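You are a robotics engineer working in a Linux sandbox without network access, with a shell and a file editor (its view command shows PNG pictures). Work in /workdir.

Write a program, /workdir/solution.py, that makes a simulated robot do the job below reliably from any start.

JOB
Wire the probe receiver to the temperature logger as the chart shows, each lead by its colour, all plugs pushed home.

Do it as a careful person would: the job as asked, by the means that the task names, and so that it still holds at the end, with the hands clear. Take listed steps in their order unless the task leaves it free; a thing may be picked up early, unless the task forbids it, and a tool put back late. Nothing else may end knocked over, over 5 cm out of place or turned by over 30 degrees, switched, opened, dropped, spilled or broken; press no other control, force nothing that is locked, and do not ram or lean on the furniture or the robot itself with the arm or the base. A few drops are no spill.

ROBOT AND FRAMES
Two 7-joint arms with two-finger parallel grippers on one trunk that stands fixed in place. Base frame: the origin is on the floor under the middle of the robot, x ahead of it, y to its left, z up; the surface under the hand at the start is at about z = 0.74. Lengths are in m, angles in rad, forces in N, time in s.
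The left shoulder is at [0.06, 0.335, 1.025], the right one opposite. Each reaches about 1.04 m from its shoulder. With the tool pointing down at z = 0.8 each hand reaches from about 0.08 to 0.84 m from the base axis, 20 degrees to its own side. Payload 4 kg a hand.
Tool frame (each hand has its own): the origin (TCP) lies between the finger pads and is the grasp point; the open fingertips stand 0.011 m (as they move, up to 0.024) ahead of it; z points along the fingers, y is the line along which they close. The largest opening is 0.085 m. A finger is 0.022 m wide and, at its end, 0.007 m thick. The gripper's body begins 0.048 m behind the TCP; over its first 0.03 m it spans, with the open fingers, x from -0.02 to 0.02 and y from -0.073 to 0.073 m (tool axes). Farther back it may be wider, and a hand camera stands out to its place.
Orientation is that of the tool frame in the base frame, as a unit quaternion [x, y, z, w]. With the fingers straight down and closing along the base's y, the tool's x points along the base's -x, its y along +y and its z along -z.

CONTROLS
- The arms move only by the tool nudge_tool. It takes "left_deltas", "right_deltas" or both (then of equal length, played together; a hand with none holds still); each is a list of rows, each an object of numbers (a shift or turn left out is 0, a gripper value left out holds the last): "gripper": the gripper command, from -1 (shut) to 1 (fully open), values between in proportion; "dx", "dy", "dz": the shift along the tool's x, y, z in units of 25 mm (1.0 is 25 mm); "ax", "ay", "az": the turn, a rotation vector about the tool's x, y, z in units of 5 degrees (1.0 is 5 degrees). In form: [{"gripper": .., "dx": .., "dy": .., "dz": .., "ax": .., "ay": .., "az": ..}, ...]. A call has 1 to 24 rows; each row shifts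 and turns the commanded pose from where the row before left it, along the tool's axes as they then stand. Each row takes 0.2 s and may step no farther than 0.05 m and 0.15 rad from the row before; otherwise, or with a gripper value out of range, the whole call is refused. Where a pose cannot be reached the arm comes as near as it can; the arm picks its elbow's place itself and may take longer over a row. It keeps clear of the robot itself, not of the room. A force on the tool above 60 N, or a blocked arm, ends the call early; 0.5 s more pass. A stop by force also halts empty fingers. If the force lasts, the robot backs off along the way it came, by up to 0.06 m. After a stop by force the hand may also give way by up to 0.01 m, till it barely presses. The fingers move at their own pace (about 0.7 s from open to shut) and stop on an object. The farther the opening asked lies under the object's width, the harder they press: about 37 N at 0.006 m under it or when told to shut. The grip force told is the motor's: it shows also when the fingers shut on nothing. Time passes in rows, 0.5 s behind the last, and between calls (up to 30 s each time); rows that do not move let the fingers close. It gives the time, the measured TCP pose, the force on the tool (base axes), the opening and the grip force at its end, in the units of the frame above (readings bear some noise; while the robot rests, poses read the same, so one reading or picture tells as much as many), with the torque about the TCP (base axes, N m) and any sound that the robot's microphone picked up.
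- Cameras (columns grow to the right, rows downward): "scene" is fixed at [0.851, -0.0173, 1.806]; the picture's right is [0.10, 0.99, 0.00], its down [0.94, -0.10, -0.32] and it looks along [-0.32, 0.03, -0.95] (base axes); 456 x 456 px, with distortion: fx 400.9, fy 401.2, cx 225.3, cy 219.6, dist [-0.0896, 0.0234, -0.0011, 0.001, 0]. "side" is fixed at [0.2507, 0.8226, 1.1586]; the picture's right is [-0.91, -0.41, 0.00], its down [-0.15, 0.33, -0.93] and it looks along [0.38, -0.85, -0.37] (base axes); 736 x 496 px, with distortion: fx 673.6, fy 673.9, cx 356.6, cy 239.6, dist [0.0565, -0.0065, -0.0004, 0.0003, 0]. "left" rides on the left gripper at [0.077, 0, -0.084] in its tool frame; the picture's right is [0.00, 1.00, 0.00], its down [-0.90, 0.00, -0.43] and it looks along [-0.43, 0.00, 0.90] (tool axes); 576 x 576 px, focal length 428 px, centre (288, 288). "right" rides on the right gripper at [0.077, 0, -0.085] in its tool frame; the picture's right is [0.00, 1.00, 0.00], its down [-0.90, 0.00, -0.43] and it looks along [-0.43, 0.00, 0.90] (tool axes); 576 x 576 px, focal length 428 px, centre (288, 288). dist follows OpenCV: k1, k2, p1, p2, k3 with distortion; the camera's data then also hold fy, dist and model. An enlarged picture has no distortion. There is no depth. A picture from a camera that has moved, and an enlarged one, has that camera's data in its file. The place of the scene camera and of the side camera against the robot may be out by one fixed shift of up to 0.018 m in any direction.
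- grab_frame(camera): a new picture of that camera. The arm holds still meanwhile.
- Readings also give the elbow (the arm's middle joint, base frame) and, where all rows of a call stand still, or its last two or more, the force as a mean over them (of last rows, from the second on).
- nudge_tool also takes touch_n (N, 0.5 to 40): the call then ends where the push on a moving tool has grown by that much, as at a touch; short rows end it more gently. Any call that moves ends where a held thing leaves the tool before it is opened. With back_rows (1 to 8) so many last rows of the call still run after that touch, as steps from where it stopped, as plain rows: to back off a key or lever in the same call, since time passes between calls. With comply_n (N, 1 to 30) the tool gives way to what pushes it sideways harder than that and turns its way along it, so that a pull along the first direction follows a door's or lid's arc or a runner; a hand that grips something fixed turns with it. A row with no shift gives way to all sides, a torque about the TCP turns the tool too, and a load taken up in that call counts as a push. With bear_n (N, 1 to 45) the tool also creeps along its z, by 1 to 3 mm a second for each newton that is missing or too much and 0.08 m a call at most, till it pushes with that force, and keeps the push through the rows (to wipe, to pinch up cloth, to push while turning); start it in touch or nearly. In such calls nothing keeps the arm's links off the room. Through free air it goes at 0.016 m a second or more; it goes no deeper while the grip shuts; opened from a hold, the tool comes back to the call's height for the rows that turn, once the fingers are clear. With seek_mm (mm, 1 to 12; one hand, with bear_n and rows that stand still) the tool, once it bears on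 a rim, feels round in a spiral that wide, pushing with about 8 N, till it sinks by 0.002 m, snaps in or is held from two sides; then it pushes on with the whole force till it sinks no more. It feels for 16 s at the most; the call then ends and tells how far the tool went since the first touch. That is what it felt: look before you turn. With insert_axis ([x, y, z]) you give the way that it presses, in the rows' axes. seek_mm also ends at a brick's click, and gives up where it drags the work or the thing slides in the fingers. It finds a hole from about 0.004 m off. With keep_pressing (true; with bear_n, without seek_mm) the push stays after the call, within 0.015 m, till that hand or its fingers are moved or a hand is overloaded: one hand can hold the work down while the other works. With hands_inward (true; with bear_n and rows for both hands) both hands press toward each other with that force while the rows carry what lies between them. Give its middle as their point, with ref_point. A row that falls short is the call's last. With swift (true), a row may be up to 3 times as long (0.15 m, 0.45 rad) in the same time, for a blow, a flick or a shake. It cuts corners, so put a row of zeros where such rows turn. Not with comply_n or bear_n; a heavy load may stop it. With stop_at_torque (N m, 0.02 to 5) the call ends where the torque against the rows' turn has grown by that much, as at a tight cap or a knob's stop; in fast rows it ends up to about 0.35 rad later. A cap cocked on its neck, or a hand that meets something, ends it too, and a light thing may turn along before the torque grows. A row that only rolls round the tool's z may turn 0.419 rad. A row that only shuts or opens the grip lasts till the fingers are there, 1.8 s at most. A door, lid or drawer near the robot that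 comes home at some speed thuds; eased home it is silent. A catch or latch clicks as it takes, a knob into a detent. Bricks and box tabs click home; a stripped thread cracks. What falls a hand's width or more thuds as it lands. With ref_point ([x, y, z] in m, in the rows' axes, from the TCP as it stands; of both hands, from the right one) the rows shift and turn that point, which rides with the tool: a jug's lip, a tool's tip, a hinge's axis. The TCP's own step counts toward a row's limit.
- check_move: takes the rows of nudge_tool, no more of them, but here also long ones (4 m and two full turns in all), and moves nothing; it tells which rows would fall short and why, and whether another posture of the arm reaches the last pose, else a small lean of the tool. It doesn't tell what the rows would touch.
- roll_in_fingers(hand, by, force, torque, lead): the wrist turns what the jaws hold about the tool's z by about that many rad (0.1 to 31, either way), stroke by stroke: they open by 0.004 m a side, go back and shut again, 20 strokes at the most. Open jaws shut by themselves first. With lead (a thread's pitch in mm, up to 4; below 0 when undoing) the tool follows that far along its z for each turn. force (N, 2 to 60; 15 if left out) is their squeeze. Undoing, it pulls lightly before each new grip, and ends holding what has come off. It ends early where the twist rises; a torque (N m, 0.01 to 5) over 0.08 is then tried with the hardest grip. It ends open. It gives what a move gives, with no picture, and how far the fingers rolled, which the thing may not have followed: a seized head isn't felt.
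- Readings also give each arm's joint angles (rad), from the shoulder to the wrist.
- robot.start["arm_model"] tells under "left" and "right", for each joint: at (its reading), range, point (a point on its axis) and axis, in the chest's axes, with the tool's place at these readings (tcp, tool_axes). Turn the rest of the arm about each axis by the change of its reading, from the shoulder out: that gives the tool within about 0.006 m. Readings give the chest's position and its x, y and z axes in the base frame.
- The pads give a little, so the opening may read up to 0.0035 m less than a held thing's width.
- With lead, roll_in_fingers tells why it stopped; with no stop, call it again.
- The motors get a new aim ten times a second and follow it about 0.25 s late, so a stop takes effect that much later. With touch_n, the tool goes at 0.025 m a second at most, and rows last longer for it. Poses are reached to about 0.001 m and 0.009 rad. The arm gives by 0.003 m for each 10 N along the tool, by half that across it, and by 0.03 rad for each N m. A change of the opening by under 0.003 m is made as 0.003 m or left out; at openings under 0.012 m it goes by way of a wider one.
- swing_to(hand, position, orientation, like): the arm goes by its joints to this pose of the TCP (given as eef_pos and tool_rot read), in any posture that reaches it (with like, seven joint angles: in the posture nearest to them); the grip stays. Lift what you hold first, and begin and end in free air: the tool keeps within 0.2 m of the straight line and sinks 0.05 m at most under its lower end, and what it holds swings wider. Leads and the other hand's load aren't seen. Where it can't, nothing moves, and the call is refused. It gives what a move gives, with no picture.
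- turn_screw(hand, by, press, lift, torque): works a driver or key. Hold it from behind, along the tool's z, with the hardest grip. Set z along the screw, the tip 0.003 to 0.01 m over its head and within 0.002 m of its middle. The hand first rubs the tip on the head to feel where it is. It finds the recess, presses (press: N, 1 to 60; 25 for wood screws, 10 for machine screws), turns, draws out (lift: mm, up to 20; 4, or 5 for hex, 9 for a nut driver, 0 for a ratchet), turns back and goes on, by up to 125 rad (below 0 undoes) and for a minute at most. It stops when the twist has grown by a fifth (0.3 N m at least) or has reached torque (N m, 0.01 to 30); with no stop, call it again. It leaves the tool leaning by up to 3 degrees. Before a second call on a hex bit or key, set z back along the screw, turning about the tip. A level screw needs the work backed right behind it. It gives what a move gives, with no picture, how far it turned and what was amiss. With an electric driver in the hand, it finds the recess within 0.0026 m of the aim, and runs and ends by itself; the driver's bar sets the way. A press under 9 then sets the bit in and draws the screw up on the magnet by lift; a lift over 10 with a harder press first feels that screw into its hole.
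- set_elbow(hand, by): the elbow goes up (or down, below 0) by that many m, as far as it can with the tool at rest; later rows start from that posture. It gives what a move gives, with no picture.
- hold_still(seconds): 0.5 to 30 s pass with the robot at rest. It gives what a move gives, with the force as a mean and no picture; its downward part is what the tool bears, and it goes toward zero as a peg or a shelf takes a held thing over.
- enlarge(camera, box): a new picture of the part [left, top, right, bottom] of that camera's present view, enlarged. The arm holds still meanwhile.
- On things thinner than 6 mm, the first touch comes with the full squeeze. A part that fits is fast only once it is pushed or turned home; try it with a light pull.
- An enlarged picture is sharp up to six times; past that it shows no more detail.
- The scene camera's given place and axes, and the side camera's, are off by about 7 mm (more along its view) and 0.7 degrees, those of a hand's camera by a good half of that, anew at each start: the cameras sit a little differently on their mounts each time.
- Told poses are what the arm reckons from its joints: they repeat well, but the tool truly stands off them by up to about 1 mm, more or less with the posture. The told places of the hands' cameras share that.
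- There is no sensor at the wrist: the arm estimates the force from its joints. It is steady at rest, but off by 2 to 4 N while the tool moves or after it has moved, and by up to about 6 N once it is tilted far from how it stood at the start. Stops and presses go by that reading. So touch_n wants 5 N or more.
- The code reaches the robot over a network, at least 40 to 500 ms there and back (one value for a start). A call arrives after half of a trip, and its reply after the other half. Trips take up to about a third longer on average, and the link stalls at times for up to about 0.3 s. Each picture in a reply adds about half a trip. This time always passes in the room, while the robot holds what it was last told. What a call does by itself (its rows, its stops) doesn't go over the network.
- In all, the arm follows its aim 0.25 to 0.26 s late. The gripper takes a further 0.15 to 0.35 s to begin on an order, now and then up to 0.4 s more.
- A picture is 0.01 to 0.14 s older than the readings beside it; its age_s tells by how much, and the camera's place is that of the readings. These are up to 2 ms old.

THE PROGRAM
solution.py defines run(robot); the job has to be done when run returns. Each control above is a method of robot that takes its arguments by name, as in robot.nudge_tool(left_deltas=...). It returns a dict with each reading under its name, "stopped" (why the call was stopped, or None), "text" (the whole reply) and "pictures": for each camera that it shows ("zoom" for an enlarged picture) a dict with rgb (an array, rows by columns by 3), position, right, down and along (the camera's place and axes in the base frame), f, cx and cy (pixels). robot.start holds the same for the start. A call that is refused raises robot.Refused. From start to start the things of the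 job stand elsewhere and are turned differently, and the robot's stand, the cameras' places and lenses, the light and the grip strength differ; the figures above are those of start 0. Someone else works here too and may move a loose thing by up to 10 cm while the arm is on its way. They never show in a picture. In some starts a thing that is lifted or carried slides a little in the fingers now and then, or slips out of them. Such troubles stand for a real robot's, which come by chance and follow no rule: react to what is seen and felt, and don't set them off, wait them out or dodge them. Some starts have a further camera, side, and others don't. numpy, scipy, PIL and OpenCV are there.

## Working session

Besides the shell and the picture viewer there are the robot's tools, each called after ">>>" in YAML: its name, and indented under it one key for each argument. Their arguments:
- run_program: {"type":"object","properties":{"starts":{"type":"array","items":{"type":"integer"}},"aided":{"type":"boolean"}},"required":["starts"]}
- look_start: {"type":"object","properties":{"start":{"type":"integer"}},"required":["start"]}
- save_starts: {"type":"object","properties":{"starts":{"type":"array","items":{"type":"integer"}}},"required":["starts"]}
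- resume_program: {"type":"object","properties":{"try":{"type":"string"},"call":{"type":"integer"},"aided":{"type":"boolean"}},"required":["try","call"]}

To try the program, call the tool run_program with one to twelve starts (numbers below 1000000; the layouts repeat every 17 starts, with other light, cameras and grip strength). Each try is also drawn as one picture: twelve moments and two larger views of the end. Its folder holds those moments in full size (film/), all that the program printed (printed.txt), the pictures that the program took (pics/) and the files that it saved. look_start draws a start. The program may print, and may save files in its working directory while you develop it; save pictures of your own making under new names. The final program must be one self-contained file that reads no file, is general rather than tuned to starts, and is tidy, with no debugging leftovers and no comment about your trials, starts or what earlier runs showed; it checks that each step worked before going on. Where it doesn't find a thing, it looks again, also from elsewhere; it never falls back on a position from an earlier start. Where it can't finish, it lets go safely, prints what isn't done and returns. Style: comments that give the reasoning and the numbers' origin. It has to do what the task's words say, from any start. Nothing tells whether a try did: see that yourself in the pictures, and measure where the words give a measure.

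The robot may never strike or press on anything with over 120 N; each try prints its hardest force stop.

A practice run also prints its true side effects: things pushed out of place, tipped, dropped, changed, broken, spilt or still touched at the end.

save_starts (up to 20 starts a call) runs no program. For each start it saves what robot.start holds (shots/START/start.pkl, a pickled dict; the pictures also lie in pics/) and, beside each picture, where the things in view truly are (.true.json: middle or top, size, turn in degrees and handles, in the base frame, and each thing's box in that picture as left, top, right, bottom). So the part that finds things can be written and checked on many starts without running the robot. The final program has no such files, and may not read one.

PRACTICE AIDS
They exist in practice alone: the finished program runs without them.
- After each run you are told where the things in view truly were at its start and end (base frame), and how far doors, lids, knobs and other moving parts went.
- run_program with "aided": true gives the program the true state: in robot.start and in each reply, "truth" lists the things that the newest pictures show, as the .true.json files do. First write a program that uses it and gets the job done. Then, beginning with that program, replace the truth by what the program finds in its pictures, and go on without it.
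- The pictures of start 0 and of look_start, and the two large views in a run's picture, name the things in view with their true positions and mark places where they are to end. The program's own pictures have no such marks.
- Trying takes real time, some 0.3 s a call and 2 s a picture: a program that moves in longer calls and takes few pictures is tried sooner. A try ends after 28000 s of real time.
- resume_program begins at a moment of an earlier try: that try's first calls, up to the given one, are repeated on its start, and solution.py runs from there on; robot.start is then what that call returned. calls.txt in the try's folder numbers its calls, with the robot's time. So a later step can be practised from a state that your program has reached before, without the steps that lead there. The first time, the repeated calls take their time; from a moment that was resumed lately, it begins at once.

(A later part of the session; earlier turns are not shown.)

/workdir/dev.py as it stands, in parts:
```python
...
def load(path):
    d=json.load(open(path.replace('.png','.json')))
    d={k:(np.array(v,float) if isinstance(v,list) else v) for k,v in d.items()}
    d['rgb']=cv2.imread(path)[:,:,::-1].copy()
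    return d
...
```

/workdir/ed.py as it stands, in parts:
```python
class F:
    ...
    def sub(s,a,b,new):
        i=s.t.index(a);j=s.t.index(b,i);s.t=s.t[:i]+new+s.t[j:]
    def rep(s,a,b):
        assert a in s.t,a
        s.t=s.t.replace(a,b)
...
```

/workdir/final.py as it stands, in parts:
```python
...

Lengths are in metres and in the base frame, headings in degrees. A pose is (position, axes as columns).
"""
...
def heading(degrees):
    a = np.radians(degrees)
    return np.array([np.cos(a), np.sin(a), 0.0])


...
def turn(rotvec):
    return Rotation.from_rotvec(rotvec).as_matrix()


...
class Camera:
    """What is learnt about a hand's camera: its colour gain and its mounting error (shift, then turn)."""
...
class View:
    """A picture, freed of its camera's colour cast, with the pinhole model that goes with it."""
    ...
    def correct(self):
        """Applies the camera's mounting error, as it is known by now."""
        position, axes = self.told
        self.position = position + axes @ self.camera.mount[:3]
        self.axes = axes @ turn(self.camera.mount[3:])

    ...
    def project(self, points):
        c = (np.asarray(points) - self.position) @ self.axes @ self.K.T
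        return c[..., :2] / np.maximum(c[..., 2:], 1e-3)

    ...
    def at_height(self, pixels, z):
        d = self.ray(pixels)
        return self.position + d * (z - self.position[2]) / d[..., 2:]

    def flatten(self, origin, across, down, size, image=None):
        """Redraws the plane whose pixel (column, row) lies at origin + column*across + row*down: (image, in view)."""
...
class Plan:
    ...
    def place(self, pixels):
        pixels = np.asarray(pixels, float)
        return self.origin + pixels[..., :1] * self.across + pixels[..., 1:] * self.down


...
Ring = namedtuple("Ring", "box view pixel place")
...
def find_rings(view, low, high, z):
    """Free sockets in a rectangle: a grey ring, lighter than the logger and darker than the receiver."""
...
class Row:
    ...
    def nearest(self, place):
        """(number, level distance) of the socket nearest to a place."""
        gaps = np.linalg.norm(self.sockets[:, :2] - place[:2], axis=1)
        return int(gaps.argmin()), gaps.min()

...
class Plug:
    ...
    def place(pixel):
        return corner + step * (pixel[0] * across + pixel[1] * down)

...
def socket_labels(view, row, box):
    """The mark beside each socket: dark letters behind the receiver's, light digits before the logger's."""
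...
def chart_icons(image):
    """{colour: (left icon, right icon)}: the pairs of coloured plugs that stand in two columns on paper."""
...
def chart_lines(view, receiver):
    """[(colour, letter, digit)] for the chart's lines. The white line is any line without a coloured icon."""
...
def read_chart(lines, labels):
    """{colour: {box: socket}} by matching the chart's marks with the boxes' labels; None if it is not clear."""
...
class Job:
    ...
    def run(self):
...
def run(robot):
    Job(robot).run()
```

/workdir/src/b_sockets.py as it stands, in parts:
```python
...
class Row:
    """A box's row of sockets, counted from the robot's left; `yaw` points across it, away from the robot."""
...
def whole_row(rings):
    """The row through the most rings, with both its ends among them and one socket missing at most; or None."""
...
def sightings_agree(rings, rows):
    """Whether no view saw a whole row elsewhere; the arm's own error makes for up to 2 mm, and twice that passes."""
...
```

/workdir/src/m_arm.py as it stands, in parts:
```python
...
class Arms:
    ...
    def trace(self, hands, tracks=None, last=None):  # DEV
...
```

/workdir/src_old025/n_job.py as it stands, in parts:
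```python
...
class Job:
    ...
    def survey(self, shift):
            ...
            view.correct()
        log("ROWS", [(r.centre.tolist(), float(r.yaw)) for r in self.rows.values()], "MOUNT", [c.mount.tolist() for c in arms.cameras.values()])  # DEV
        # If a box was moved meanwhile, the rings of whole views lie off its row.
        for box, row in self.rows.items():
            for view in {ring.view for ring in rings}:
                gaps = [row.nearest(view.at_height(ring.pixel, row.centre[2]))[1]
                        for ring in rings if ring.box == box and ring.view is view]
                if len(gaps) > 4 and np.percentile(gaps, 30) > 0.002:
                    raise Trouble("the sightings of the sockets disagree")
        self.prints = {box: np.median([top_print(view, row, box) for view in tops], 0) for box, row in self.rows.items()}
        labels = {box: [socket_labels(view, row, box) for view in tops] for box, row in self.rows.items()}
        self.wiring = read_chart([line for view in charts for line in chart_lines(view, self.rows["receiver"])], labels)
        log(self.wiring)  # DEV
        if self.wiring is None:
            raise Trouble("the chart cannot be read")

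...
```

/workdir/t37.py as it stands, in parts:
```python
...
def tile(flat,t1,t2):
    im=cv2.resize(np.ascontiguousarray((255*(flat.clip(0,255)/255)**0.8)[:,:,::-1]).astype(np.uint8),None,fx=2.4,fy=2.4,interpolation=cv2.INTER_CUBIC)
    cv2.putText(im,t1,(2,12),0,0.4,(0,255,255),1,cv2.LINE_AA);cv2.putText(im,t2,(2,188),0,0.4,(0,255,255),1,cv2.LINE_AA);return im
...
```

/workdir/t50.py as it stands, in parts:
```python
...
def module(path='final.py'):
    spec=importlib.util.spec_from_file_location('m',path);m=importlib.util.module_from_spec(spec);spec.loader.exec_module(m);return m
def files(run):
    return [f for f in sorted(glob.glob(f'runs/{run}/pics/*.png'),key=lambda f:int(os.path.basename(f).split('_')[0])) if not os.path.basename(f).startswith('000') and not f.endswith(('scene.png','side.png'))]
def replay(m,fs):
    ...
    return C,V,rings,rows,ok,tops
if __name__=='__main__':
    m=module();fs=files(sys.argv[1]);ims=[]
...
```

```bash
cd /workdir && cat > t51.py <<'E'
from t50 import *
m=module();fs=files(sys.argv[1])
for k in range(min(3,len(fs)//11)):
    C,V,rings,rows,ok,tops=replay(m,fs[11*k:11*k+11])
    print(k,ok,{b:(r.centre.round(4),round(r.yaw,2)) for b,r in rows.items()},[np.r_[c.mount[:3]*1000,np.degrees(c.mount[3:])].round(2) for c in C.values()])
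    for i,v in enumerate(V):
        for box,row in rows.items():
            rr=[r for r in rings if r.box==box and r.view is v]
            g=[row.nearest(v.at_height(r.pixel,row.centre[2]))[1]*1000 for r in rr]
            px=[np.linalg.norm(v.project(row.sockets[row.nearest(r.place)[0]])-r.pixel) for r in rr]
            first=[row.nearest(r.place)[1]*1000 for r in rr]
            print('  ',i,box,np.round(g,1),'px',np.round(px,1),'first',np.round(first,0))
E
python t51.py 057_start731663
```

```text
0 False {'receiver': (array([ 0.6599, -0.0505,  0.782 ]), np.float64(-0.3)), 'logger': (array([ 0.5604, -0.0601,  0.7818]), np.float64(5.53))} [array([ 2.29,  3.66, -5.18,  0.01, -0.56,  0.11]), array([ 4.46, -8.9 ,  5.09,  0.09, -0.04,  0.24])]
   0 receiver [ 0.1  0.3  0.2  0.2  0.3  0.2 24. ] px [ 0.2  0.4  0.2  0.3  0.4  0.3 34.3] first [ 3.  3.  3.  3.  3.  3. 27.]
   0 logger [0.4 0.1 0.5 0.3 0.3 0.4 0.2] px [0.5 0.1 0.6 0.4 0.3 0.5 0.2] first [4. 5. 4. 4. 4. 4. 5.]
   1 receiver [ 0.5  0.2  0.3  0.7  0.7  0.6  0.6 23.7] px [ 0.6  0.2  0.3  1.3  1.1  0.9  0.7 28.8] first [ 4.  5.  4.  1.  1.  2.  3. 24.]
   1 logger [0.9 0.9 0.7 0.7 0.8 0.9 0.8] px [1.1 1.3 0.8 0.6 0.9 1.4 1.4] first [3. 2. 5. 6. 4. 2. 1.]
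   2 receiver [ 0.8  1.5  2.2  0.1  0.4  3.3  0.4 22.6] px [ 0.7  1.   1.2  0.1  0.4  1.5  0.9 28.6] first [ 8. 10. 12.  4.  6. 15.  3. 25.]
   2 logger [1.4 0.9 0.5 2.8 0.2 2.1 0. ] px [1.1 0.8 0.6 1.3 0.4 1.3 0.1] first [10.  8.  6. 15.  4. 13.  3.]
   3 receiver [ 0.4  0.1  0.2  0.1  0.3  0.1  0.2 24.1] px [ 0.5  0.1  0.3  0.2  0.4  0.1  0.2 33.2] first [ 9. 10. 11. 10.  9. 10.  9. 16.]
   3 logger [0.3 0.4 0.2 0.4 0.5 0.3 0.2] px [0.4 0.5 0.3 0.5 0.6 0.4 0.3] first [12. 11. 12. 13. 11. 13. 12.]
   4 receiver [ 0.6  0.5  0.4  0.4  0.4  0.4  0.4 23.4] px [ 0.7  0.6  0.6  0.6  0.6  0.6  0.6 30.1] first [15. 13. 11. 10.  7.  8. 12. 28.]
   4 logger [0.6 0.9 0.5 0.7 0.8 0.5 0.5] px [0.9 1.1 0.8 0.9 1.  0.8 0.8] first [12. 16. 11. 14. 15.  9. 10.]
   5 receiver [ 0.4  0.4  0.3  0.4  0.3  0.4  0.4 23.9] px [ 0.5  0.5  0.4  0.5  0.5  0.5  0.5 26.7] first [13. 15. 16. 14. 12. 13. 13. 39.]
   5 logger [0.4 0.4 0.3 0.4 0.4 0.4 0.3] px [0.7 0.6 0.5 0.6 0.6 0.6 0.4] first [ 9.  9. 12. 10.  8. 11. 13.]
   6 receiver [ 0.2  0.2  0.2  0.2  0.2  0.4  0.3 23.4] px [ 0.3  0.2  0.3  0.4  0.2  0.4  0.3 22.1] first [15. 16. 14. 15. 17. 20. 18. 43.]
   6 logger [0.3 0.2 0.1 0.3 0.1 0.2 0.2] px [0.7 0.3 0.2 0.8 0.2 0.4 0.3] first [ 8. 10. 12.  7. 14.  8. 16.]
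   7 receiver [ 0.2  0.2  0.4  0.3  0.2  0.3 23.4 23.9] px [ 0.3  0.3  0.5  0.4  0.2  0.3 19.6 20.2] first [14. 14. 17. 15. 15. 15. 41. 40.]
   7 logger [0.2 0.3 0.1 0.1 0.2] px [0.3 0.5 0.2 0.3 0.3] first [10. 12.  8.  9.  8.]
   8 receiver [0.5 0.2 0.3 1.5 0.8 1.2 1. ] px [0.3 0.3 0.2 0.7 0.4 0.6 0.5] first [34. 36. 35. 41. 35. 38. 36.]
   8 logger [] px [] first []
1 False {'receiver': (array([ 0.6597, -0.0501,  0.7823]), np.float64(-0.29)), 'logger': (array([ 0.5603, -0.0598,  0.7821]), np.float64(5.47))} [array([ 2.73,  1.45, -5.53, -0.33, -0.64,  0.16]), array([ 4.37, -8.6 ,  5.34,  0.11,  0.02,  0.23])]
   0 receiver [ 0.6  0.8  0.7  0.6  0.7  0.6  0.7 24.2] px [ 0.7  0.9  0.9  0.7  0.9  0.8  0.9 30.9] first [ 4.  3.  3.  3.  3.  3.  3. 27.]
   0 logger [0.6 0.5 0.7 0.6 0.4 0.2 0.3] px [0.6 0.6 0.8 0.7 0.5 0.2 0.3] first [4. 4. 4. 4. 4. 4. 4.]
   1 receiver [ 0.4  0.5  0.4  0.7  0.5  0.6  0.5 23.7] px [ 0.5  0.5  0.4  1.3  0.7  1.   0.6 29. ] first [ 3.  5.  4.  1.  2.  1.  2. 24.]
   1 logger [0.6 0.9 0.6 0.8 0.7 0.6 0.5] px [0.9 0.9 0.8 0.8 0.8 0.9 1. ] first [2. 5. 3. 5. 4. 2. 1.]
   2 receiver [ 0.7  0.6  0.5  0.2  0.4  0.9  0.  22.8] px [ 1.   0.9  0.7  0.4  0.6  1.1  0.1 28.3] first [ 8.  6.  5.  3.  4. 10.  3. 23.]
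   2 logger [0.6 0.3 0.2 0.3 1.  1.6 0.5] px [0.8 0.5 0.3 0.4 0.9 1.1 1.1] first [ 7.  5.  3.  2.  8. 10.  1.]
   3 receiver [ 0.5  0.3  0.3  0.3  0.4  0.3  0.4 23.5] px [ 0.7  0.4  0.4  0.4  0.6  0.4  0.5 32.7] first [ 9. 10. 11. 11.  9. 10. 10. 15.]
   3 logger [0.4 0.4 0.7 0.5 0.4 0.6 0.5] px [0.6 0.5 0.9 0.6 0.5 0.8 0.7] first [12. 12. 14. 12. 11. 13. 13.]
   4 receiver [ 0.1  0.1  0.1  0.1  0.2  0.2  0.2 23.6] px [ 0.1  0.2  0.2  0.2  0.4  0.3  0.2 30.5] first [15. 13. 11.  9.  7.  8. 12. 28.]
   4 logger [0.3 0.2 0.2 0.2 0.2 0.3 0.3] px [0.4 0.4 0.3 0.2 0.2 0.5 0.4] first [11. 12. 13. 16. 14.  9. 10.]
   5 receiver [ 0.1  0.1  0.2  0.2  0.2  0.1  0.1 23.8] px [ 0.2  0.2  0.2  0.2  0.2  0.1  0.2 26.7] first [13. 15. 14. 16. 13. 13. 14. 39.]
   5 logger [0.2 0.2 0.2 0.1 0.1 0.1 0.2] px [0.3 0.3 0.3 0.2 0.2 0.2 0.2] first [ 9. 14.  8. 10. 12. 11.  9.]
   6 receiver [ 0.3  0.4  0.2  0.2  0.2  0.1  0.1 23.4] px [ 0.2  0.3  0.2  0.1  0.2  0.2  0.1 20.9] first [20. 22. 16. 19. 16. 17. 17. 45.]
   6 logger [0.2 0.2 0.2 0.1 0.1 0.1] px [0.4 0.4 0.3 0.2 0.1 0.1] first [ 9. 10.  8. 12. 14. 16.]
   7 receiver [ 0.3  0.2  0.3  0.4  0.2  0.6  0.2 23.5] px [ 0.2  0.3  0.4  0.5  0.2  0.6  0.2 18. ] first [16. 16. 16. 17. 16. 19. 16. 43.]
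   7 logger [0.3 0.2 0.4 0.2 0.2 0.2] px [0.6 0.4 0.8 0.3 0.5 0.3] first [12.  9. 14.  9. 10.  9.]
   8 receiver [0.5 1.4 0.9 0.5 1.1 0.7 1.2] px [0.3 0.6 0.5 0.4 0.5 0.4 0.6] first [36. 42. 35. 35. 37. 35. 39.]
   8 logger [30.9] px [44.5] first [19.]
2 False {'receiver': (array([ 0.6598, -0.0503,  0.782 ]), np.float64(0.06)), 'logger': (array([ 0.5604, -0.0605,  0.7822]), np.float64(5.81))} [array([ 2.27,  2.04, -5.27, -0.28, -0.55, -0.21]), array([ 3.04, -8.5 ,  5.3 ,  0.12,  0.27, -0.06])]
   0 receiver [ 0.4  0.5  0.5  0.4  0.5  0.5  0.5 24.1] px [ 0.6  0.6  0.7  0.6  0.7  0.6  0.6 32.3] first [ 4.  3.  3.  4.  3.  3.  3. 26.]
   0 logger [0.4 0.  0.7 0.6 0.3 0.8 0.1] px [0.5 0.  0.8 0.6 0.4 0.9 0.1] first [4. 5. 4. 4. 5. 4. 5.]
   1 receiver [ 0.4  0.3  0.3  0.6  0.5  0.4  0.4 23.8 23.9] px [ 0.4  0.3  0.4  1.   0.8  0.5  0.6 29.1 34.1] first [ 3.  5.  4.  1.  1.  3.  2. 24. 24.]
   1 logger [0.4 0.4 0.5 0.5 0.4 0.4 0.4] px [0.6 0.6 0.5 0.5 0.5 0.7 0.7] first [3. 4. 6. 5. 4. 3. 2.]
   2 receiver [ 0.6  1.   0.2  0.4  0.8  1.3  0.1 22.3 23. ] px [ 1.   1.5  0.4  0.7  1.2  1.6  0.3 27.9 41.9] first [ 5.  9.  3.  4.  7. 11.  2. 23. 21.]
   2 logger [0.6 0.9 1.2 0.1 0.3 1.7 0.3] px [0.9 1.1 1.3 0.2 0.6 1.5 0.6] first [ 6.  8. 10.  3.  4. 11.  2.]
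   3 receiver [ 0.3  0.3  0.2  0.2  0.3  0.3  0.3 23.5] px [ 0.4  0.4  0.3  0.3  0.4  0.4  0.4 32.6] first [10. 10. 10. 10. 10. 10. 10. 14.]
   3 logger [0.3 0.3 0.3 0.3 0.2 0.2 0.3] px [0.4 0.4 0.4 0.4 0.3 0.3 0.3] first [12. 12. 12. 12. 13. 13. 12.]
   4 receiver [ 0.1  0.1  0.2  0.1  0.1  0.1  0.1 23.6] px [ 0.2  0.2  0.2  0.2  0.2  0.2  0.2 30.4] first [13. 11. 15. 10.  7.  8. 12. 27.]
   4 logger [0.2 0.2 0.2 0.2 0.2 0.2 0.2] px [0.3 0.3 0.2 0.3 0.3 0.3 0.3] first [12. 11. 14. 13. 15.  9. 10.]
   5 receiver [ 0.2  0.2  0.1  0.1  0.2  0.1  0.1 23.7] px [ 0.2  0.3  0.2  0.2  0.2  0.2  0.1 26.6] first [13. 15. 15. 14. 13. 13. 14. 38.]
   5 logger [0.1 0.1 0.4 0.1 0.2 0.3 0.1] px [0.1 0.1 0.6 0.2 0.3 0.4 0.1] first [ 9.  9. 13. 10. 11. 12.  9.]
   6 receiver [ 0.1  0.1  0.4  0.2  0.1  0.1  0.3 23.9] px [ 0.1  0.1  0.3  0.2  0.1  0.1  0.3 24.5] first [13. 14. 14. 13. 15. 17. 13. 40.]
   6 logger [0.1 0.2] px [0.1 0.4] first [13. 10.]
   7 receiver [ 0.2  0.2  0.2  0.3  0.4  0.1 24.1] px [ 0.3  0.2  0.3  0.4  0.5  0.2 22.2] first [14. 14. 15. 14. 15. 14. 39.]
   7 logger [0.1 0.2 0.1] px [0.2 0.6 0.1] first [8. 9. 7.]
   8 receiver [0.5 0.3 0.2 0.2 0.4 0.  0.1] px [0.2 0.1 0.1 0.1 0.2 0.  0. ] first [36. 35. 34. 37. 40. 36. 35.]
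   8 logger [30.8] px [44.8] first [19.]
```

```bash
cd /workdir && grep -n "def adjust" -A 42 src/b_sockets.py; cat ed.py; python - <<'E'
import glob,re,numpy as np
M={}
for f in glob.glob('/workdir/runs/*/trace.txt'):
    m=re.search(r'MOUNT (.*)',open(f).read())
    if m:
        try: M[re.search(r'start(\d+)',f).group(1)]=np.array(eval(m.group(1)))
        except Exception as e: pass
A=np.concatenate(list(M.values()));print(len(M),(A[:,:3].std(0)*1000).round(1),np.degrees(A[:,3:].std(0)).round(2),(abs(A[:,:3]).max(0)*1000).round(1),np.degrees(abs(A[:,3:]).max(0)).round(2))
E
nproc
```

```text
118:def adjust(rings, rows, cameras):
119-    """Fits the rows and the cameras' mounting errors to all sightings of the rings; gives the new rows."""
120-    rings = [(ring, *rows[ring.box].nearest(ring.place)) for ring in rings]
121-    rings = [(ring, k) for ring, k, gap in rings if gap < 0.4 * PITCH]
122-    views = {ring.view for ring, _ in rings}
123-    count = 6 * len(cameras)
124-
125-    def apply(x):
126-        for camera, mount in zip(cameras, x[:count].reshape(-1, 6)):
127-            camera.mount = mount.copy()
128-        for view in views:
129-            view.correct()
130-        return {box: Row(*values) for box, values in zip(rows, x[count:].reshape(-1, 4))}
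131-
132-    def misses(x):
133-        fitted = apply(x)
134-        pixels = [ring.view.project(fitted[ring.box].sockets[k]) - ring.pixel for ring, k in rings]
135-        # A ring is placed to half a pixel; a mount is off by about 4 mm and 0.4 degrees.
136-        return np.r_[np.ravel(pixels) / 0.5, x[:count] / np.tile([0.004] * 3 + [0.007] * 3, len(cameras))]
137-
138-    first = np.concatenate([camera.mount for camera in cameras] + [[*r.centre, r.yaw] for r in rows.values()])
139-    return apply(least_squares(misses, first, loss="soft_l1", x_scale="jac").x)
140-
141-
142-def sightings_agree(rings, rows):
143-    """Whether no view saw a whole row elsewhere; the arm's own error makes for up to 2 mm, and twice that passes."""
144-    for box, row in rows.items():
145-        for view in {ring.view for ring in rings}:
146-            gaps = [row.nearest(view.at_height(ring.pixel, row.centre[2]))[1]
147-                    for ring in rings if ring.box == box and ring.view is view]
148-            if len(gaps) > 4 and np.percentile(gaps, 30) > 0.004:
149-                return False
150-    return True
151-
152-
153-def top_print(view, row, box, margin=0.0):
154-    """The print on a box's top and a margin round it, freed of the lighting; 0 where the view does not reach."""
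155-    low, high = OUTLINE[box] + [[-margin], [margin]]
156-    corner = row.centre + high[0] * row.ahead + high[1] * row.left
157-    size = tuple(int(round(length / PRINT_STEP)) for length in (high - low)[::-1])
158-    flat, seen = view.flatten(corner, -PRINT_STEP * row.left, -PRINT_STEP * row.ahead, size, view.smoothed(0.7)[0])
159-    # In the logarithm a shadow is an offset, which the blur takes out; clipping keeps cords from outweighing print.
160-    image = np.log(grey(flat) + 10)
class F:
    def __init__(s,name): s.p='src/'+name; s.t=open(s.p).read()
    def sub(s,a,b,new):
        i=s.t.index(a);j=s.t.index(b,i);s.t=s.t[:i]+new+s.t[j:]
    def rep(s,a,b):
        assert a in s.t,a
        s.t=s.t.replace(a,b)
    def __enter__(s): return s
    def __exit__(s,e,*a):
        if e is None: open(s.p,'w').write(s.t)
52 [2.8 2.4 5.2] [0.27 0.32 0.27] [ 7.   6.9 14.6] [0.89 0.65 0.76]
2
```

```bash
cd /workdir && python - <<'E'
from ed import F
with F('b_sockets.py') as f:
    f.sub('def adjust(rings, rows, cameras):','def sightings_agree','''def adjust(rings, rows, cameras):
    """Fits the rows and the cameras' mounting errors to all sightings of the rings; gives the new rows."""
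    views, count = dict.fromkeys(ring.view for ring in rings), 6 * len(cameras)

    def apply(x):
        for camera, mount in zip(cameras, x[:count].reshape(-1, 6)):
            camera.mount = mount.copy()
        for view in views:
            view.correct()
        return {box: Row(*values) for box, values in zip(rows, x[count:].reshape(-1, 4))}

    def misses(x, matches):
        fitted = apply(x)
        pixels = [ring.view.project(fitted[ring.box].sockets[k]) - ring.pixel for ring, k in matches]
        # A ring is placed to half a pixel; a mount is off by about 4 mm and 0.4 degrees.
        return np.r_[np.ravel(pixels) / 0.5, x[:count] / np.tile([0.004] * 3 + [0.007] * 3, len(cameras))]

    def fit(x, numbered):
        matches = [(ring, k) for ring, k, gap in numbered if gap < 0.008]
        return least_squares(misses, x, loss="soft_l1", x_scale="jac", args=(matches,)).x

    # Seen at a slant through an uncorrected camera, a ring may seem to be at its neighbour's place. So the first
    # fit takes only whole rows, whose rings are counted from their own ends; after it, places can be trusted.
    numbered = []
    for view, box in product(views, rows):
        some = [ring for ring in rings if ring.view is view and ring.box == box]
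        row = whole_row(some)
        numbered += [(ring, *row.nearest(ring.place)) for ring in some if row]
    first = np.concatenate([camera.mount for camera in cameras] + [[*r.centre, r.yaw] for r in rows.values()])
    rough = fit(first, numbered)
    fitted = apply(rough)
    return apply(fit(rough, [(ring, *socket_of(ring, fitted)) for ring in rings]))


''')
    f.rep('''def adjust(rings''','''def socket_of(ring, rows):
    """(number, level distance) of the socket nearest to a ring, with its camera as it is known by now."""
    row = rows[ring.box]
    return row.nearest(ring.view.at_height(ring.pixel, row.centre[2]))


def adjust(rings''')
    f.sub('def sightings_agree','def top_print','''def sightings_agree(rings, rows):
    """Whether no view saw a whole row elsewhere; the arm's own error makes for up to 2 mm, and twice that passes."""
    for view, box in product({ring.view for ring in rings}, rows):
        gaps = [socket_of(ring, rows)[1] for ring in rings if ring.box == box and ring.view is view]
        if len(gaps) > 4 and np.percentile(gaps, 30) > 0.004:
            return False
    return True


''')
E
python strip.py >/dev/null 2>&1; cat strip.py | head -30; cat build.sh; grep -n "def survey" -A 52 src/n_job.py
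```

```text
# builds the final solution.py: the sources without their DEV lines
import os,re
s=''.join(open('src/'+f).read() for f in sorted(os.listdir('src')) if f.endswith('.py'))
s=''.join(l for l in s.splitlines(True) if not l.rstrip().endswith('# DEV'))
s=re.sub(r'\n{3,}(?= )','\n\n',s)
s=re.sub(r'\n{4,}','\n\n\n',s)
s=re.sub(r'(?<!\n)\n\n(?=class |def )',lambda m:'\n\n\n',s)
s=re.sub(r'(# -{20,} [^\n]*)\n\n\n',r'\1\n\n',s)
open('final.py','w').write(s)
#!/bin/sh
cd /workdir && cat src/*.py > solution.py && python -m py_compile solution.py
64:    def survey(self, shift):
65-        """Measures both rows of sockets and the cameras' mounts, and reads the chart; `shift` varies the views."""
66-        arms, z, rings = self.arms, TABLE_Z + BOX_HEIGHT, []
67-
68-        def sight(hand, pose):
69-            self.go({hand: [within_reach(hand, pose)]}, slack=0.1)
70-            view = arms.look(hand)
71-            rings.extend(find_rings(view, middle[:2] - (0.18, 0.3), middle[:2] + (0.18, 0.3), z))
72-            return view
73-
74-        for hand in HANDS:
75-            arms.swing(hand, rest_pose(hand), POSTURE)
76-            arms.cameras[hand] = Camera(self.robot.grab_frame(camera=hand)["pictures"][hand])
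77-        # The first pictures say roughly where to look; failing that, it is the middle of the arms' reach.
78-        first = [View(self.robot.start["pictures"][hand], arms.cameras[hand]) for hand in HANDS]
79-        seen = [ring for view in first for ring in find_rings(view, (0.4, -0.35), (0.85, 0.35), z)]
80-        places = [ring.place for ring in seen if ring.box == "logger"]
81-        middle = (np.median(places, 0) + [0.02, 0, 0] if len(places) > 3 else np.array([0.6, 0, z])) + shift
82-        tops = [sight("left", eye_pose(middle, 0, -10, 0.33 + np.linalg.norm(shift)))]
83-        rows = {box: whole_row([ring for ring in rings if ring.box == box]) for box in BOX.values()}
84-        if None in rows.values():
85-            raise Trouble("a row of sockets is not wholly in view")
86-        # Views at different headings and leans tell a mounting error from the boxes' place.
87-        middle = (rows["logger"].centre + rows["receiver"].centre) / 2
88-        tops.append(sight("left", eye_pose(middle, 90, 0, 0.30)))
89-        sight("left", eye_pose(middle, 90, LEAN, 0.24))
90-        self.park(["left"])
91-        tops.append(sight("right", eye_pose(middle, 20, -20, 0.32)))
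92-        tops.append(sight("right", eye_pose(middle, 100, -8, 0.30)))
93-        sight("right", eye_pose(middle, 180, 0, 0.30))
94-        # Two views of the chart, so that the fingers hide no line in both.
95-        charts = [sight("right", (middle + [-0.09, y, 0.18] + shift / 2, tool_axes(180, LEAN + 3))) for y in (0, -0.07)]
96-        sight("right", eye_pose(middle, 180, LEAN, 0.24))
97-        self.turn_back(middle)
98-        rows = adjust(rings, rows, list(arms.cameras.values()))
99-        log("ROWS", [(r.centre.tolist(), float(r.yaw)) for r in rows.values()], "MOUNT", [c.mount.tolist() for c in arms.cameras.values()])  # DEV
100-        if not sightings_agree(rings, rows):
101-            raise Trouble("a box was moved between the views")
102-        for view in tops + charts:
103-            view.correct()
104-        lines = [line for view in charts for line in chart_lines(view, rows["receiver"])]
105-        wiring = read_chart(lines, {box: [socket_labels(view, rows[box], box) for view in tops] for box in rows})
106-        log(wiring)  # DEV
107-        if wiring is None:
108-            raise Trouble("the chart cannot be read")
109-        prints = {box: np.median([top_print(view, rows[box], box) for view in tops], 0) for box in rows}
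110-        self.bench = Bench(rows, prints, wiring)
111-
112-    def turn_back(self, middle):
113-        """Takes the right hand halfway between its rest and its views from the front, where it has room to turn."""
114-        self.go({"right": [within_reach("right", eye_pose(middle - [0.05, 0.15, 0], 100, 0, 0.36))]}, slack=0.1)
115-
116-    def look_at_boxes(self, least=SHIFT):
```

```bash
cd /workdir && cat > t52.py <<'E'
from t50 import *
import time
from multiprocessing import Pool
new,old=module('final.py'),module('final_056.py')
GOOD={'red':(0,1),'orange':(1,0),'purple':(2,4),'blue':(3,2),'white':(4,3),'yellow':(5,6),'green':(6,5)}
def go(m,P,inj,moved=None):
    C={h:m.Camera(p) for h,p in zip(('left','right'),P)}
    V=[]
    for p,h in zip(P[2:],['left']*3+['right']*6):
        p=dict(p);A=np.column_stack([p[k] for k in('right','down','along')]);e=inj[h]
        p['position']=p['position']-A@e[:3];A=A@m.turn(-e[3:]);p['right'],p['down'],p['along']=A.T
        V.append(m.View(p,C[h]))
    z=0.781;rings=[r for v in V for r in m.find_rings(v,(0.42,-0.35),(0.85,0.35),z)]
    if moved:
        box,k,d=moved
        rings=[m.Ring(r.box,r.view,r.view.project(r.place+d),r.place+d) if r.box==box and V.index(r.view)>=k else r for r in rings]
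    rows={b:m.whole_row([r for r in rings if r.box==b and r.view is V[0]]) for b in('receiver','logger')}
    if None in rows.values(): return 'norow',None,None,0
    t=time.process_time();rows=m.adjust(rings,rows,list(C.values()));t=time.process_time()-t
    if not m.sightings_agree(rings,rows): return 'disagree',rows,C,t
    for v in V: v.correct()
    tops=[V[i] for i in(0,1,3,4)]
    w=m.read_chart([l for v in V[6:8] for l in m.chart_lines(v,rows['receiver'])],{b:[m.socket_labels(v,rows[b],b) for v in tops] for b in rows})
    return ('nochart' if w is None else 'ok' if {c:(x['receiver'],x['logger']) for c,x in w.items()}==GOOD else 'WRONG'),rows,C,t
def diff(a,b): return max(np.linalg.norm(a[k].sockets-b[k].sockets,axis=1).max() for k in a)*1000 if a and b else -1
def job(run):
    P=[load(f) for f in files(run)[:11]];Z={h:np.zeros(6) for h in('left','right')}
    rng=np.random.default_rng(int(run.split('start')[1]))
    so,ro,Co,to=go(old,P,Z);sn,rn,Cn,tn=go(new,P,Z)
    out=f'{run:18s} old {so} new {sn} d={diff(ro,rn):.2f} t={to:.1f}/{tn:.1f} |'
    for _ in range(3):
        # twice the usual error instead of this start's own
        inj={h:2*rng.normal(size=6)*np.r_[.0027,.0027,.005,[np.radians(.3)]*3]-Cn[h].mount for h in Z}
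        a=go(old,P,inj);b=go(new,P,inj)
        out+=f' {a[0]}/{b[0]} {diff(rn,b[1]):.1f};'
    d=rng.uniform(0.012,0.1)*new.heading(rng.uniform(0,360));mv=(['receiver','logger'][rng.integers(2)],int(rng.integers(1,8)),d)
    b=go(new,P,Z,mv);out+=f' | moved {mv[0]} from {mv[1]} by {np.linalg.norm(d)*1000:.0f}: {b[0]}'
    return out
if __name__=='__main__':
    runs=sorted(os.path.basename(p) for p in glob.glob('runs/05[67]_*'))
    with Pool(2) as p:
        for o in p.imap(job,runs): print(o,flush=True)
E
OMP_NUM_THREADS=1 OPENBLAS_NUM_THREADS=1 timeout 570 python t52.py
```

```text
056_start131153    old ok new ok d=0.06 t=0.2/0.2 | ok/ok 0.1; disagree/ok 0.1; disagree/ok 0.0; | moved receiver from 3 by 63: disagree
056_start17711     old ok new ok d=0.00 t=0.2/0.2 | disagree/ok 0.0; ok/ok 0.0; ok/ok 0.0; | moved receiver from 4 by 97: disagree
056_start310912    old ok new ok d=0.00 t=0.2/0.3 | norow/norow -1.0; disagree/ok 0.0; ok/ok 0.0; | moved receiver from 7 by 94: disagree
056_start43363     old ok new ok d=0.09 t=0.2/0.3 | ok/ok 0.0; disagree/ok 0.0; disagree/ok 0.0; | moved receiver from 5 by 19: disagree
056_start454203    old ok new ok d=0.00 t=0.1/0.3 | ok/ok 0.1; disagree/ok 0.3; ok/ok 0.1; | moved logger from 3 by 76: disagree
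056_start483284    old ok new ok d=0.09 t=0.2/0.3 | disagree/ok 0.0; ok/ok 0.0; ok/ok 0.0; | moved logger from 1 by 62: disagree
056_start553513    old ok new ok d=0.14 t=0.2/0.3 | disagree/ok 0.1; ok/ok 0.1; disagree/ok 0.2; | moved logger from 4 by 12: disagree
056_start62564     old ok new ok d=0.00 t=0.1/0.2 | ok/ok 0.0; disagree/ok 0.1; ok/ok 0.0; | moved logger from 6 by 13: disagree
056_start702799    old ok new ok d=0.00 t=0.2/0.2 | disagree/ok 0.1; disagree/ok 0.0; ok/ok 0.0; | moved receiver from 5 by 62: disagree
056_start750782    old ok new ok d=0.00 t=0.2/0.2 | ok/ok 0.0; ok/ok 0.1; disagree/ok 0.1; | moved receiver from 2 by 75: disagree
056_start899647    old ok new ok d=0.00 t=0.2/0.3 | disagree/ok 0.2; ok/ok 0.3; disagree/ok 0.1; | moved receiver from 5 by 88: disagree
056_start902808    old nochart new nochart d=0.04 t=0.2/0.3 | disagree/nochart 0.0; nochart/nochart 0.0; disagree/nochart 0.0; | moved logger from 3 by 33: disagree
057_start220703    old ok new ok d=0.00 t=0.2/0.3 | disagree/ok 0.0; disagree/ok 0.0; disagree/ok 0.1; | moved receiver from 2 by 67: disagree
057_start273822    old ok new ok d=0.00 t=0.2/0.2 | ok/ok 0.0; disagree/ok 0.1; ok/ok 0.0; | moved receiver from 3 by 70: disagree
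057_start32839     old ok new ok d=0.24 t=0.2/0.2 | disagree/ok 0.0; disagree/ok 0.0; ok/ok 0.0; | moved receiver from 6 by 75: disagree
057_start370550    old ok new ok d=0.00 t=0.1/0.2 | disagree/ok 0.1; disagree/ok 0.1; ok/ok 0.1; | moved receiver from 3 by 54: disagree
057_start410623    old ok new ok d=0.00 t=0.2/0.3 | disagree/ok 0.0; disagree/ok 0.0; ok/ok 0.1; | moved receiver from 2 by 87: disagree
057_start509958    old ok new ok d=0.00 t=0.1/0.2 | ok/ok 0.3; disagree/ok 0.0; ok/ok 0.0; | moved logger from 5 by 56: disagree
057_start553776    old ok new ok d=0.00 t=0.1/0.2 | ok/ok 0.0; ok/ok 0.0; ok/ok 0.1; | moved logger from 7 by 22: disagree
057_start731663    old disagree new ok d=0.15 t=0.2/0.2 | disagree/ok 0.0; disagree/ok 0.5; disagree/ok 0.0; | moved receiver from 3 by 62: disagree
057_start810121    old ok new ok d=0.00 t=0.2/0.2 | disagree/ok 0.0; ok/ok 0.0; ok/ok 0.0; | moved logger from 6 by 80: disagree
057_start826433    old ok new ok d=0.00 t=0.2/0.2 | ok/ok 0.0; ok/ok 0.0; ok/ok 0.1; | moved logger from 3 by 18: disagree
057_start873618    old ok new ok d=0.12 t=0.2/0.2 | disagree/ok 0.0; norow/norow -1.0; ok/ok 0.1; | moved logger from 1 by 31: disagree
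057_start919241    old ok new ok d=0.01 t=0.2/0.2 | ok/ok 0.0; disagree/ok 0.0; ok/ok 0.0; | moved receiver from 3 by 50: disagree
```

```bash
cd /workdir && cat > t53.py <<'E'
from t50 import *
from scipy.optimize import linear_sum_assignment
m=module();fs=files(sys.argv[1]);k=int(sys.argv[2]) if len(sys.argv)>2 else 0
C,V,rings,rows,ok,tops=replay(m,fs[11*k:11*k+11])
ls=[m.chart_lines(v,rows['receiver']) for v in V[6:8]];print([[l[0] for l in x] for x in ls])
lines=sum(ls,[]);labels={b:[m.socket_labels(v,rows[b],b) for v in tops] for b in rows}
colours=sorted({l[0] for l in lines});print(colours)
np.set_printoptions(precision=2,suppress=True,linewidth=150)
for column,box in enumerate(('receiver','logger'),1):
    match=np.zeros((7,7))
    for line in lines:
        for marks in labels[box]:
            found=[0 if mark is None or line[column] is None else mark@line[column] for mark in marks]
            i=colours.index(line[0]);match[i]=np.maximum(match[i],found)
    print(box);print(match)
ims=[]
for v in V[6:8]:
    rise=np.array([np.sin(np.pi/6),0,np.cos(np.pi/6)]);r=rows['receiver']
    corner=np.array([r.centre[0]+0.15,r.centre[1]+0.35,m.TABLE_Z])+0.4*rise
    image=v.flatten(corner,np.array([0,-0.001,0]),-0.001*rise,(700,460))[0]
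    print(sorted(m.chart_icons(image)))
    ims.append(image.clip(0,255).astype(np.uint8)[:,:,::-1].copy())
cv2.imwrite('v/b.png',np.hstack(ims))
E
python t53.py 056_start902808
```

```text
[['red', 'orange', 'yellow', 'green', 'blue', 'purple', 'white'], []]
['blue', 'green', 'orange', 'purple', 'red', 'white', 'yellow']
receiver
[[0.   0.69 0.59 0.99 0.39 0.32 0.63]
 [0.   0.59 0.81 0.57 0.42 0.28 0.99]
 [0.   0.99 0.58 0.71 0.64 0.4  0.64]
 [0.   0.55 0.99 0.54 0.49 0.22 0.82]
 [1.   0.   0.   0.   0.   0.05 0.  ]
 [0.   0.63 0.48 0.38 0.99 0.65 0.49]
 [0.   0.4  0.24 0.33 0.68 0.99 0.36]]
logger
[[0.16 0.62 0.98 0.   0.45 0.41 0.28]
 [0.   0.01 0.44 0.11 0.71 0.98 0.  ]
 [0.1  0.08 0.25 0.18 0.17 0.12 0.23]
 [0.15 0.08 0.19 0.   0.15 0.04 0.45]
 [0.09 0.19 0.25 0.36 0.06 0.24 0.  ]
 [0.   0.   0.09 0.98 0.   0.2  0.  ]
 [0.3  0.49 0.27 0.   0.   0.   0.99]]
['blue', 'green', 'orange', 'purple', 'red', 'yellow']
['blue', 'orange', 'purple', 'red', 'yellow']
```

View /workdir/v/b.png

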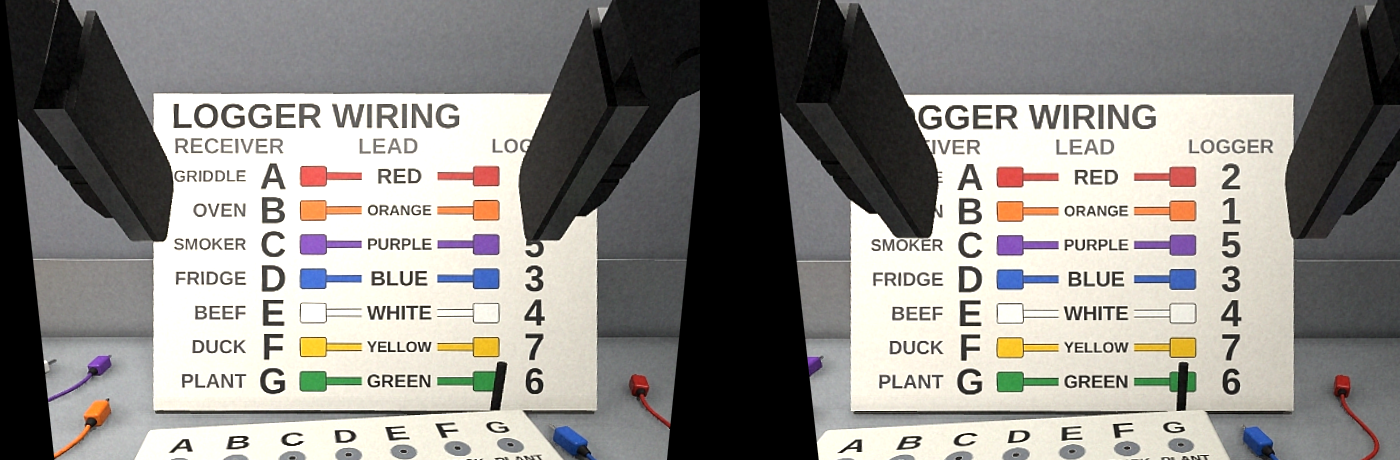

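```bash
cd /workdir && cat > t54.py <<'E'
import glob,re,os,collections
res=collections.defaultdict(list)
for d in sorted(glob.glob('runs/0[2-5]*_start*')):
    if int(d[5:8])<22 or not os.path.exists(d+'/calls.txt'): continue
    calls=[l.split()[3] for l in open(d+'/calls.txt') if len(l.split())>3]
    if 'enlarge' not in calls: continue
    n=calls[:calls.index('enlarge')].count('grab_frame')
    s=int(re.search(r'start(\d+)',d).group(1));res[s%17].append((d[5:8],s,n))
for k in sorted(res): print(k,[n for _,_,n in res[k]],[(r,s) for r,s,n in res[k] if n>17])
E
python t54.py
```

```text
0 [11, 11, 11, 11, 11, 11, 13, 13, 13, 13] []
1 [11, 11, 11, 11, 11, 11, 11, 12, 12, 14, 14] []
2 [11, 11, 11, 11, 11, 11, 13, 13, 13] []
3 [11, 11, 11, 11, 11, 11, 11, 11, 11, 11, 11, 13, 13] []
4 [11, 20, 11, 11, 11, 11, 11, 13, 13, 13, 13, 13, 13] [('025', 4)]
5 [11, 11, 11, 11, 11, 14, 13, 13, 13] []
6 [20, 11, 11, 11, 11, 14, 24] [('022', 108), ('056', 902808)]
7 [11, 11, 11, 11, 11, 11, 11, 11, 13] []
8 [11, 11, 11, 11, 11, 11, 13, 13] []
9 [11, 11, 11, 11, 11, 11, 13, 13, 13] []
10 [11, 11, 11, 12, 11, 13] []
11 [12, 11, 11, 13, 13] []
12 [11, 11, 11, 11, 11, 11, 13, 13] []
13 [11, 11, 11, 11, 11, 13] []
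14 [11, 11, 11, 11, 11, 11, 11, 11, 13, 13] []
15 [11, 11, 11, 11, 11, 11, 11, 11, 11, 11, 11, 11, 11, 11, 11, 11, 11, 11, 11, 11, 13] []
16 [11, 11, 11, 12, 11, 13] []
```

```bash
cd /workdir && cat > endsheet2.py <<'E'
import sys,glob,os,cv2,numpy as np
def inspection(run):
    fs=sorted(glob.glob(f'{run}/pics/*.png'),key=lambda f:int(os.path.basename(f).split('_')[0]))
    k=max(i for i,f in enumerate(fs) if f.endswith('_left.png'))
    return fs[k+1:]
ims=[]
for r in sorted(glob.glob(f'runs/{sys.argv[1]}_*')):
    views=inspection(r)
    im=cv2.imread(views[0]);im=(255*(im/255.)**0.75).astype(np.uint8)
    im=cv2.resize(im[170:410,110:400],None,fx=1.6,fy=1.6,interpolation=cv2.INTER_CUBIC)
    cv2.putText(im,r[5:],(5,18),0,0.55,(0,255,255),1,cv2.LINE_AA)
    ims.append(im)
while len(ims)%3: ims.append(ims[0]*0)
cv2.imwrite('v/e.png',np.vstack([np.hstack(ims[i:i+3]) for i in range(0,len(ims),3)]))
E
python endsheet2.py 057; python strip.py && python lint.py; awk 'length>120' final.py | wc -l; diff final_056.py final.py
```

```text
unused ['__init__', '__init__', '__init__', '__init__', '__init__', '__init__', '__init__', '__init__']
attr never read set()
self.x undefined set()
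0
290a291,296
> def socket_of(ring, rows):
>     """(number, level distance) of the socket nearest to a ring, with its camera as it is known by now."""
>     row = rows[ring.box]
>     return row.nearest(ring.view.at_height(ring.pixel, row.centre[2]))
> 
> 
293,296c299
<     rings = [(ring, *rows[ring.box].nearest(ring.place)) for ring in rings]
<     rings = [(ring, k) for ring, k, gap in rings if gap < 0.4 * PITCH]
<     views = {ring.view for ring, _ in rings}
<     count = 6 * len(cameras)
---
>     views, count = dict.fromkeys(ring.view for ring in rings), 6 * len(cameras)
305c308
<     def misses(x):
---
>     def misses(x, matches):
307c310
<         pixels = [ring.view.project(fitted[ring.box].sockets[k]) - ring.pixel for ring, k in rings]
---
>         pixels = [ring.view.project(fitted[ring.box].sockets[k]) - ring.pixel for ring, k in matches]
310a314,324
>     def fit(x, numbered):
>         matches = [(ring, k) for ring, k, gap in numbered if gap < 0.008]
>         return least_squares(misses, x, loss="soft_l1", x_scale="jac", args=(matches,)).x
> 
>     # Seen at a slant through an uncorrected camera, a ring may seem to be at its neighbour's place. So the first
>     # fit takes only whole rows, whose rings are counted from their own ends; after it, places can be trusted.
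>     numbered = []
>     for view, box in product(views, rows):
>         some = [ring for ring in rings if ring.view is view and ring.box == box]
>         row = whole_row(some)
>         numbered += [(ring, *row.nearest(ring.place)) for ring in some if row]
312c326,328
<     return apply(least_squares(misses, first, loss="soft_l1", x_scale="jac").x)
---
>     rough = fit(first, numbered)
>     fitted = apply(rough)
>     return apply(fit(rough, [(ring, *socket_of(ring, fitted)) for ring in rings]))
317,322c333,336
<     for box, row in rows.items():
<         for view in {ring.view for ring in rings}:
<             gaps = [row.nearest(view.at_height(ring.pixel, row.centre[2]))[1]
<                     for ring in rings if ring.box == box and ring.view is view]
<             if len(gaps) > 4 and np.percentile(gaps, 30) > 0.004:
<                 return False
---
>     for view, box in product({ring.view for ring in rings}, rows):
>         gaps = [socket_of(ring, rows)[1] for ring in rings if ring.box == box and ring.view is view]
>         if len(gaps) > 4 and np.percentile(gaps, 30) > 0.004:
>             return False
```

View /workdir/v/e.png

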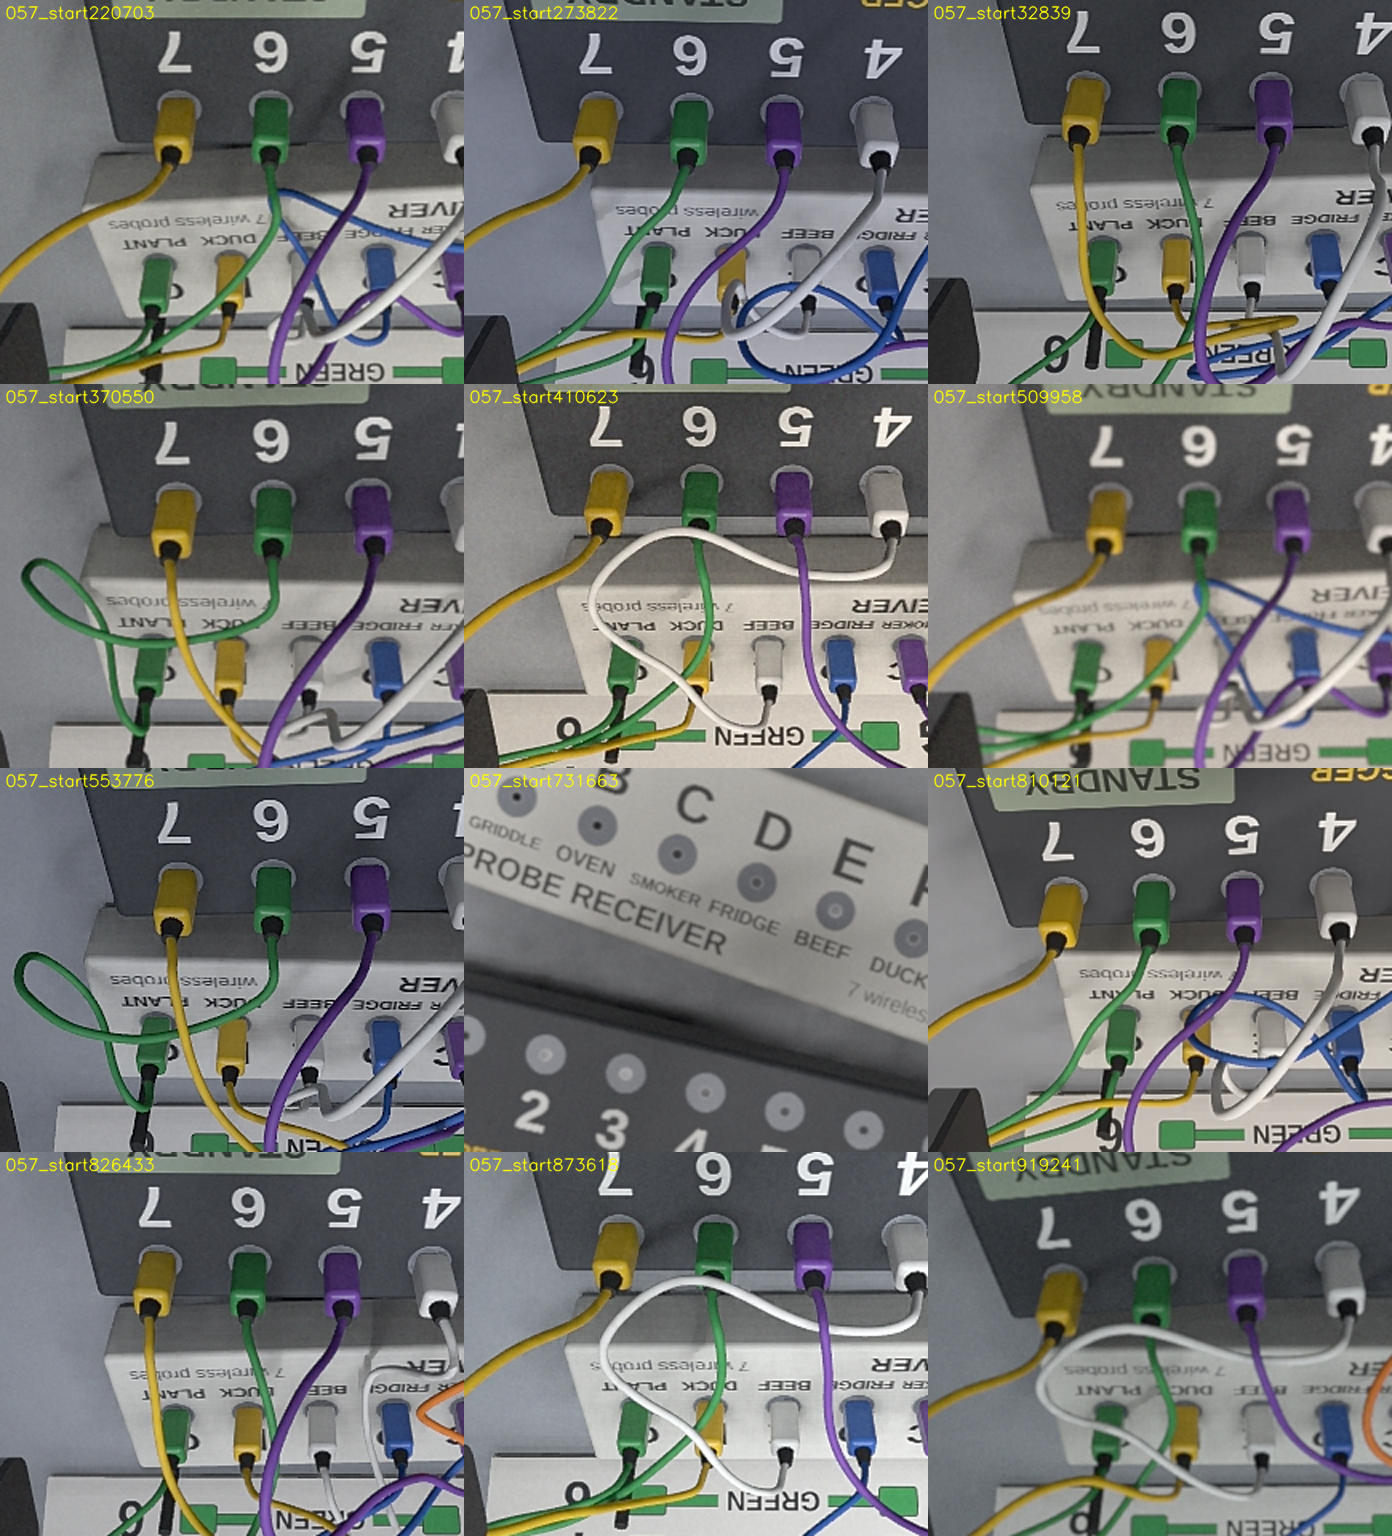

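```bash
cd /workdir && cp final.py solution.py && cp final.py final_058.py && cp -r src src_old058 && python -m py_compile solution.py && python - <<'E'
import random,glob,re
used={int(re.search(r'start(\d+)',p).group(1)) for p in glob.glob('/workdir/runs/*start*')}
random.seed(58)
out=[]
for lay in (2,4,6,7,8,10,11,13,14,15,16, 0,1,3,5,9,12,4,6,7,13,15,16):
    while True:
        s=random.randrange(1000,999999)
        if s%17==lay and s not in used: out.append(s);break
print(out[:11],out[11:])
E
```

```text
[211941, 426092, 475275, 132318, 263746, 703793, 135501, 301746, 807021, 28116, 810151] [777716, 847315, 982841, 532411, 922786, 50128, 282561, 217963, 8167, 73504, 349314, 665294]
```

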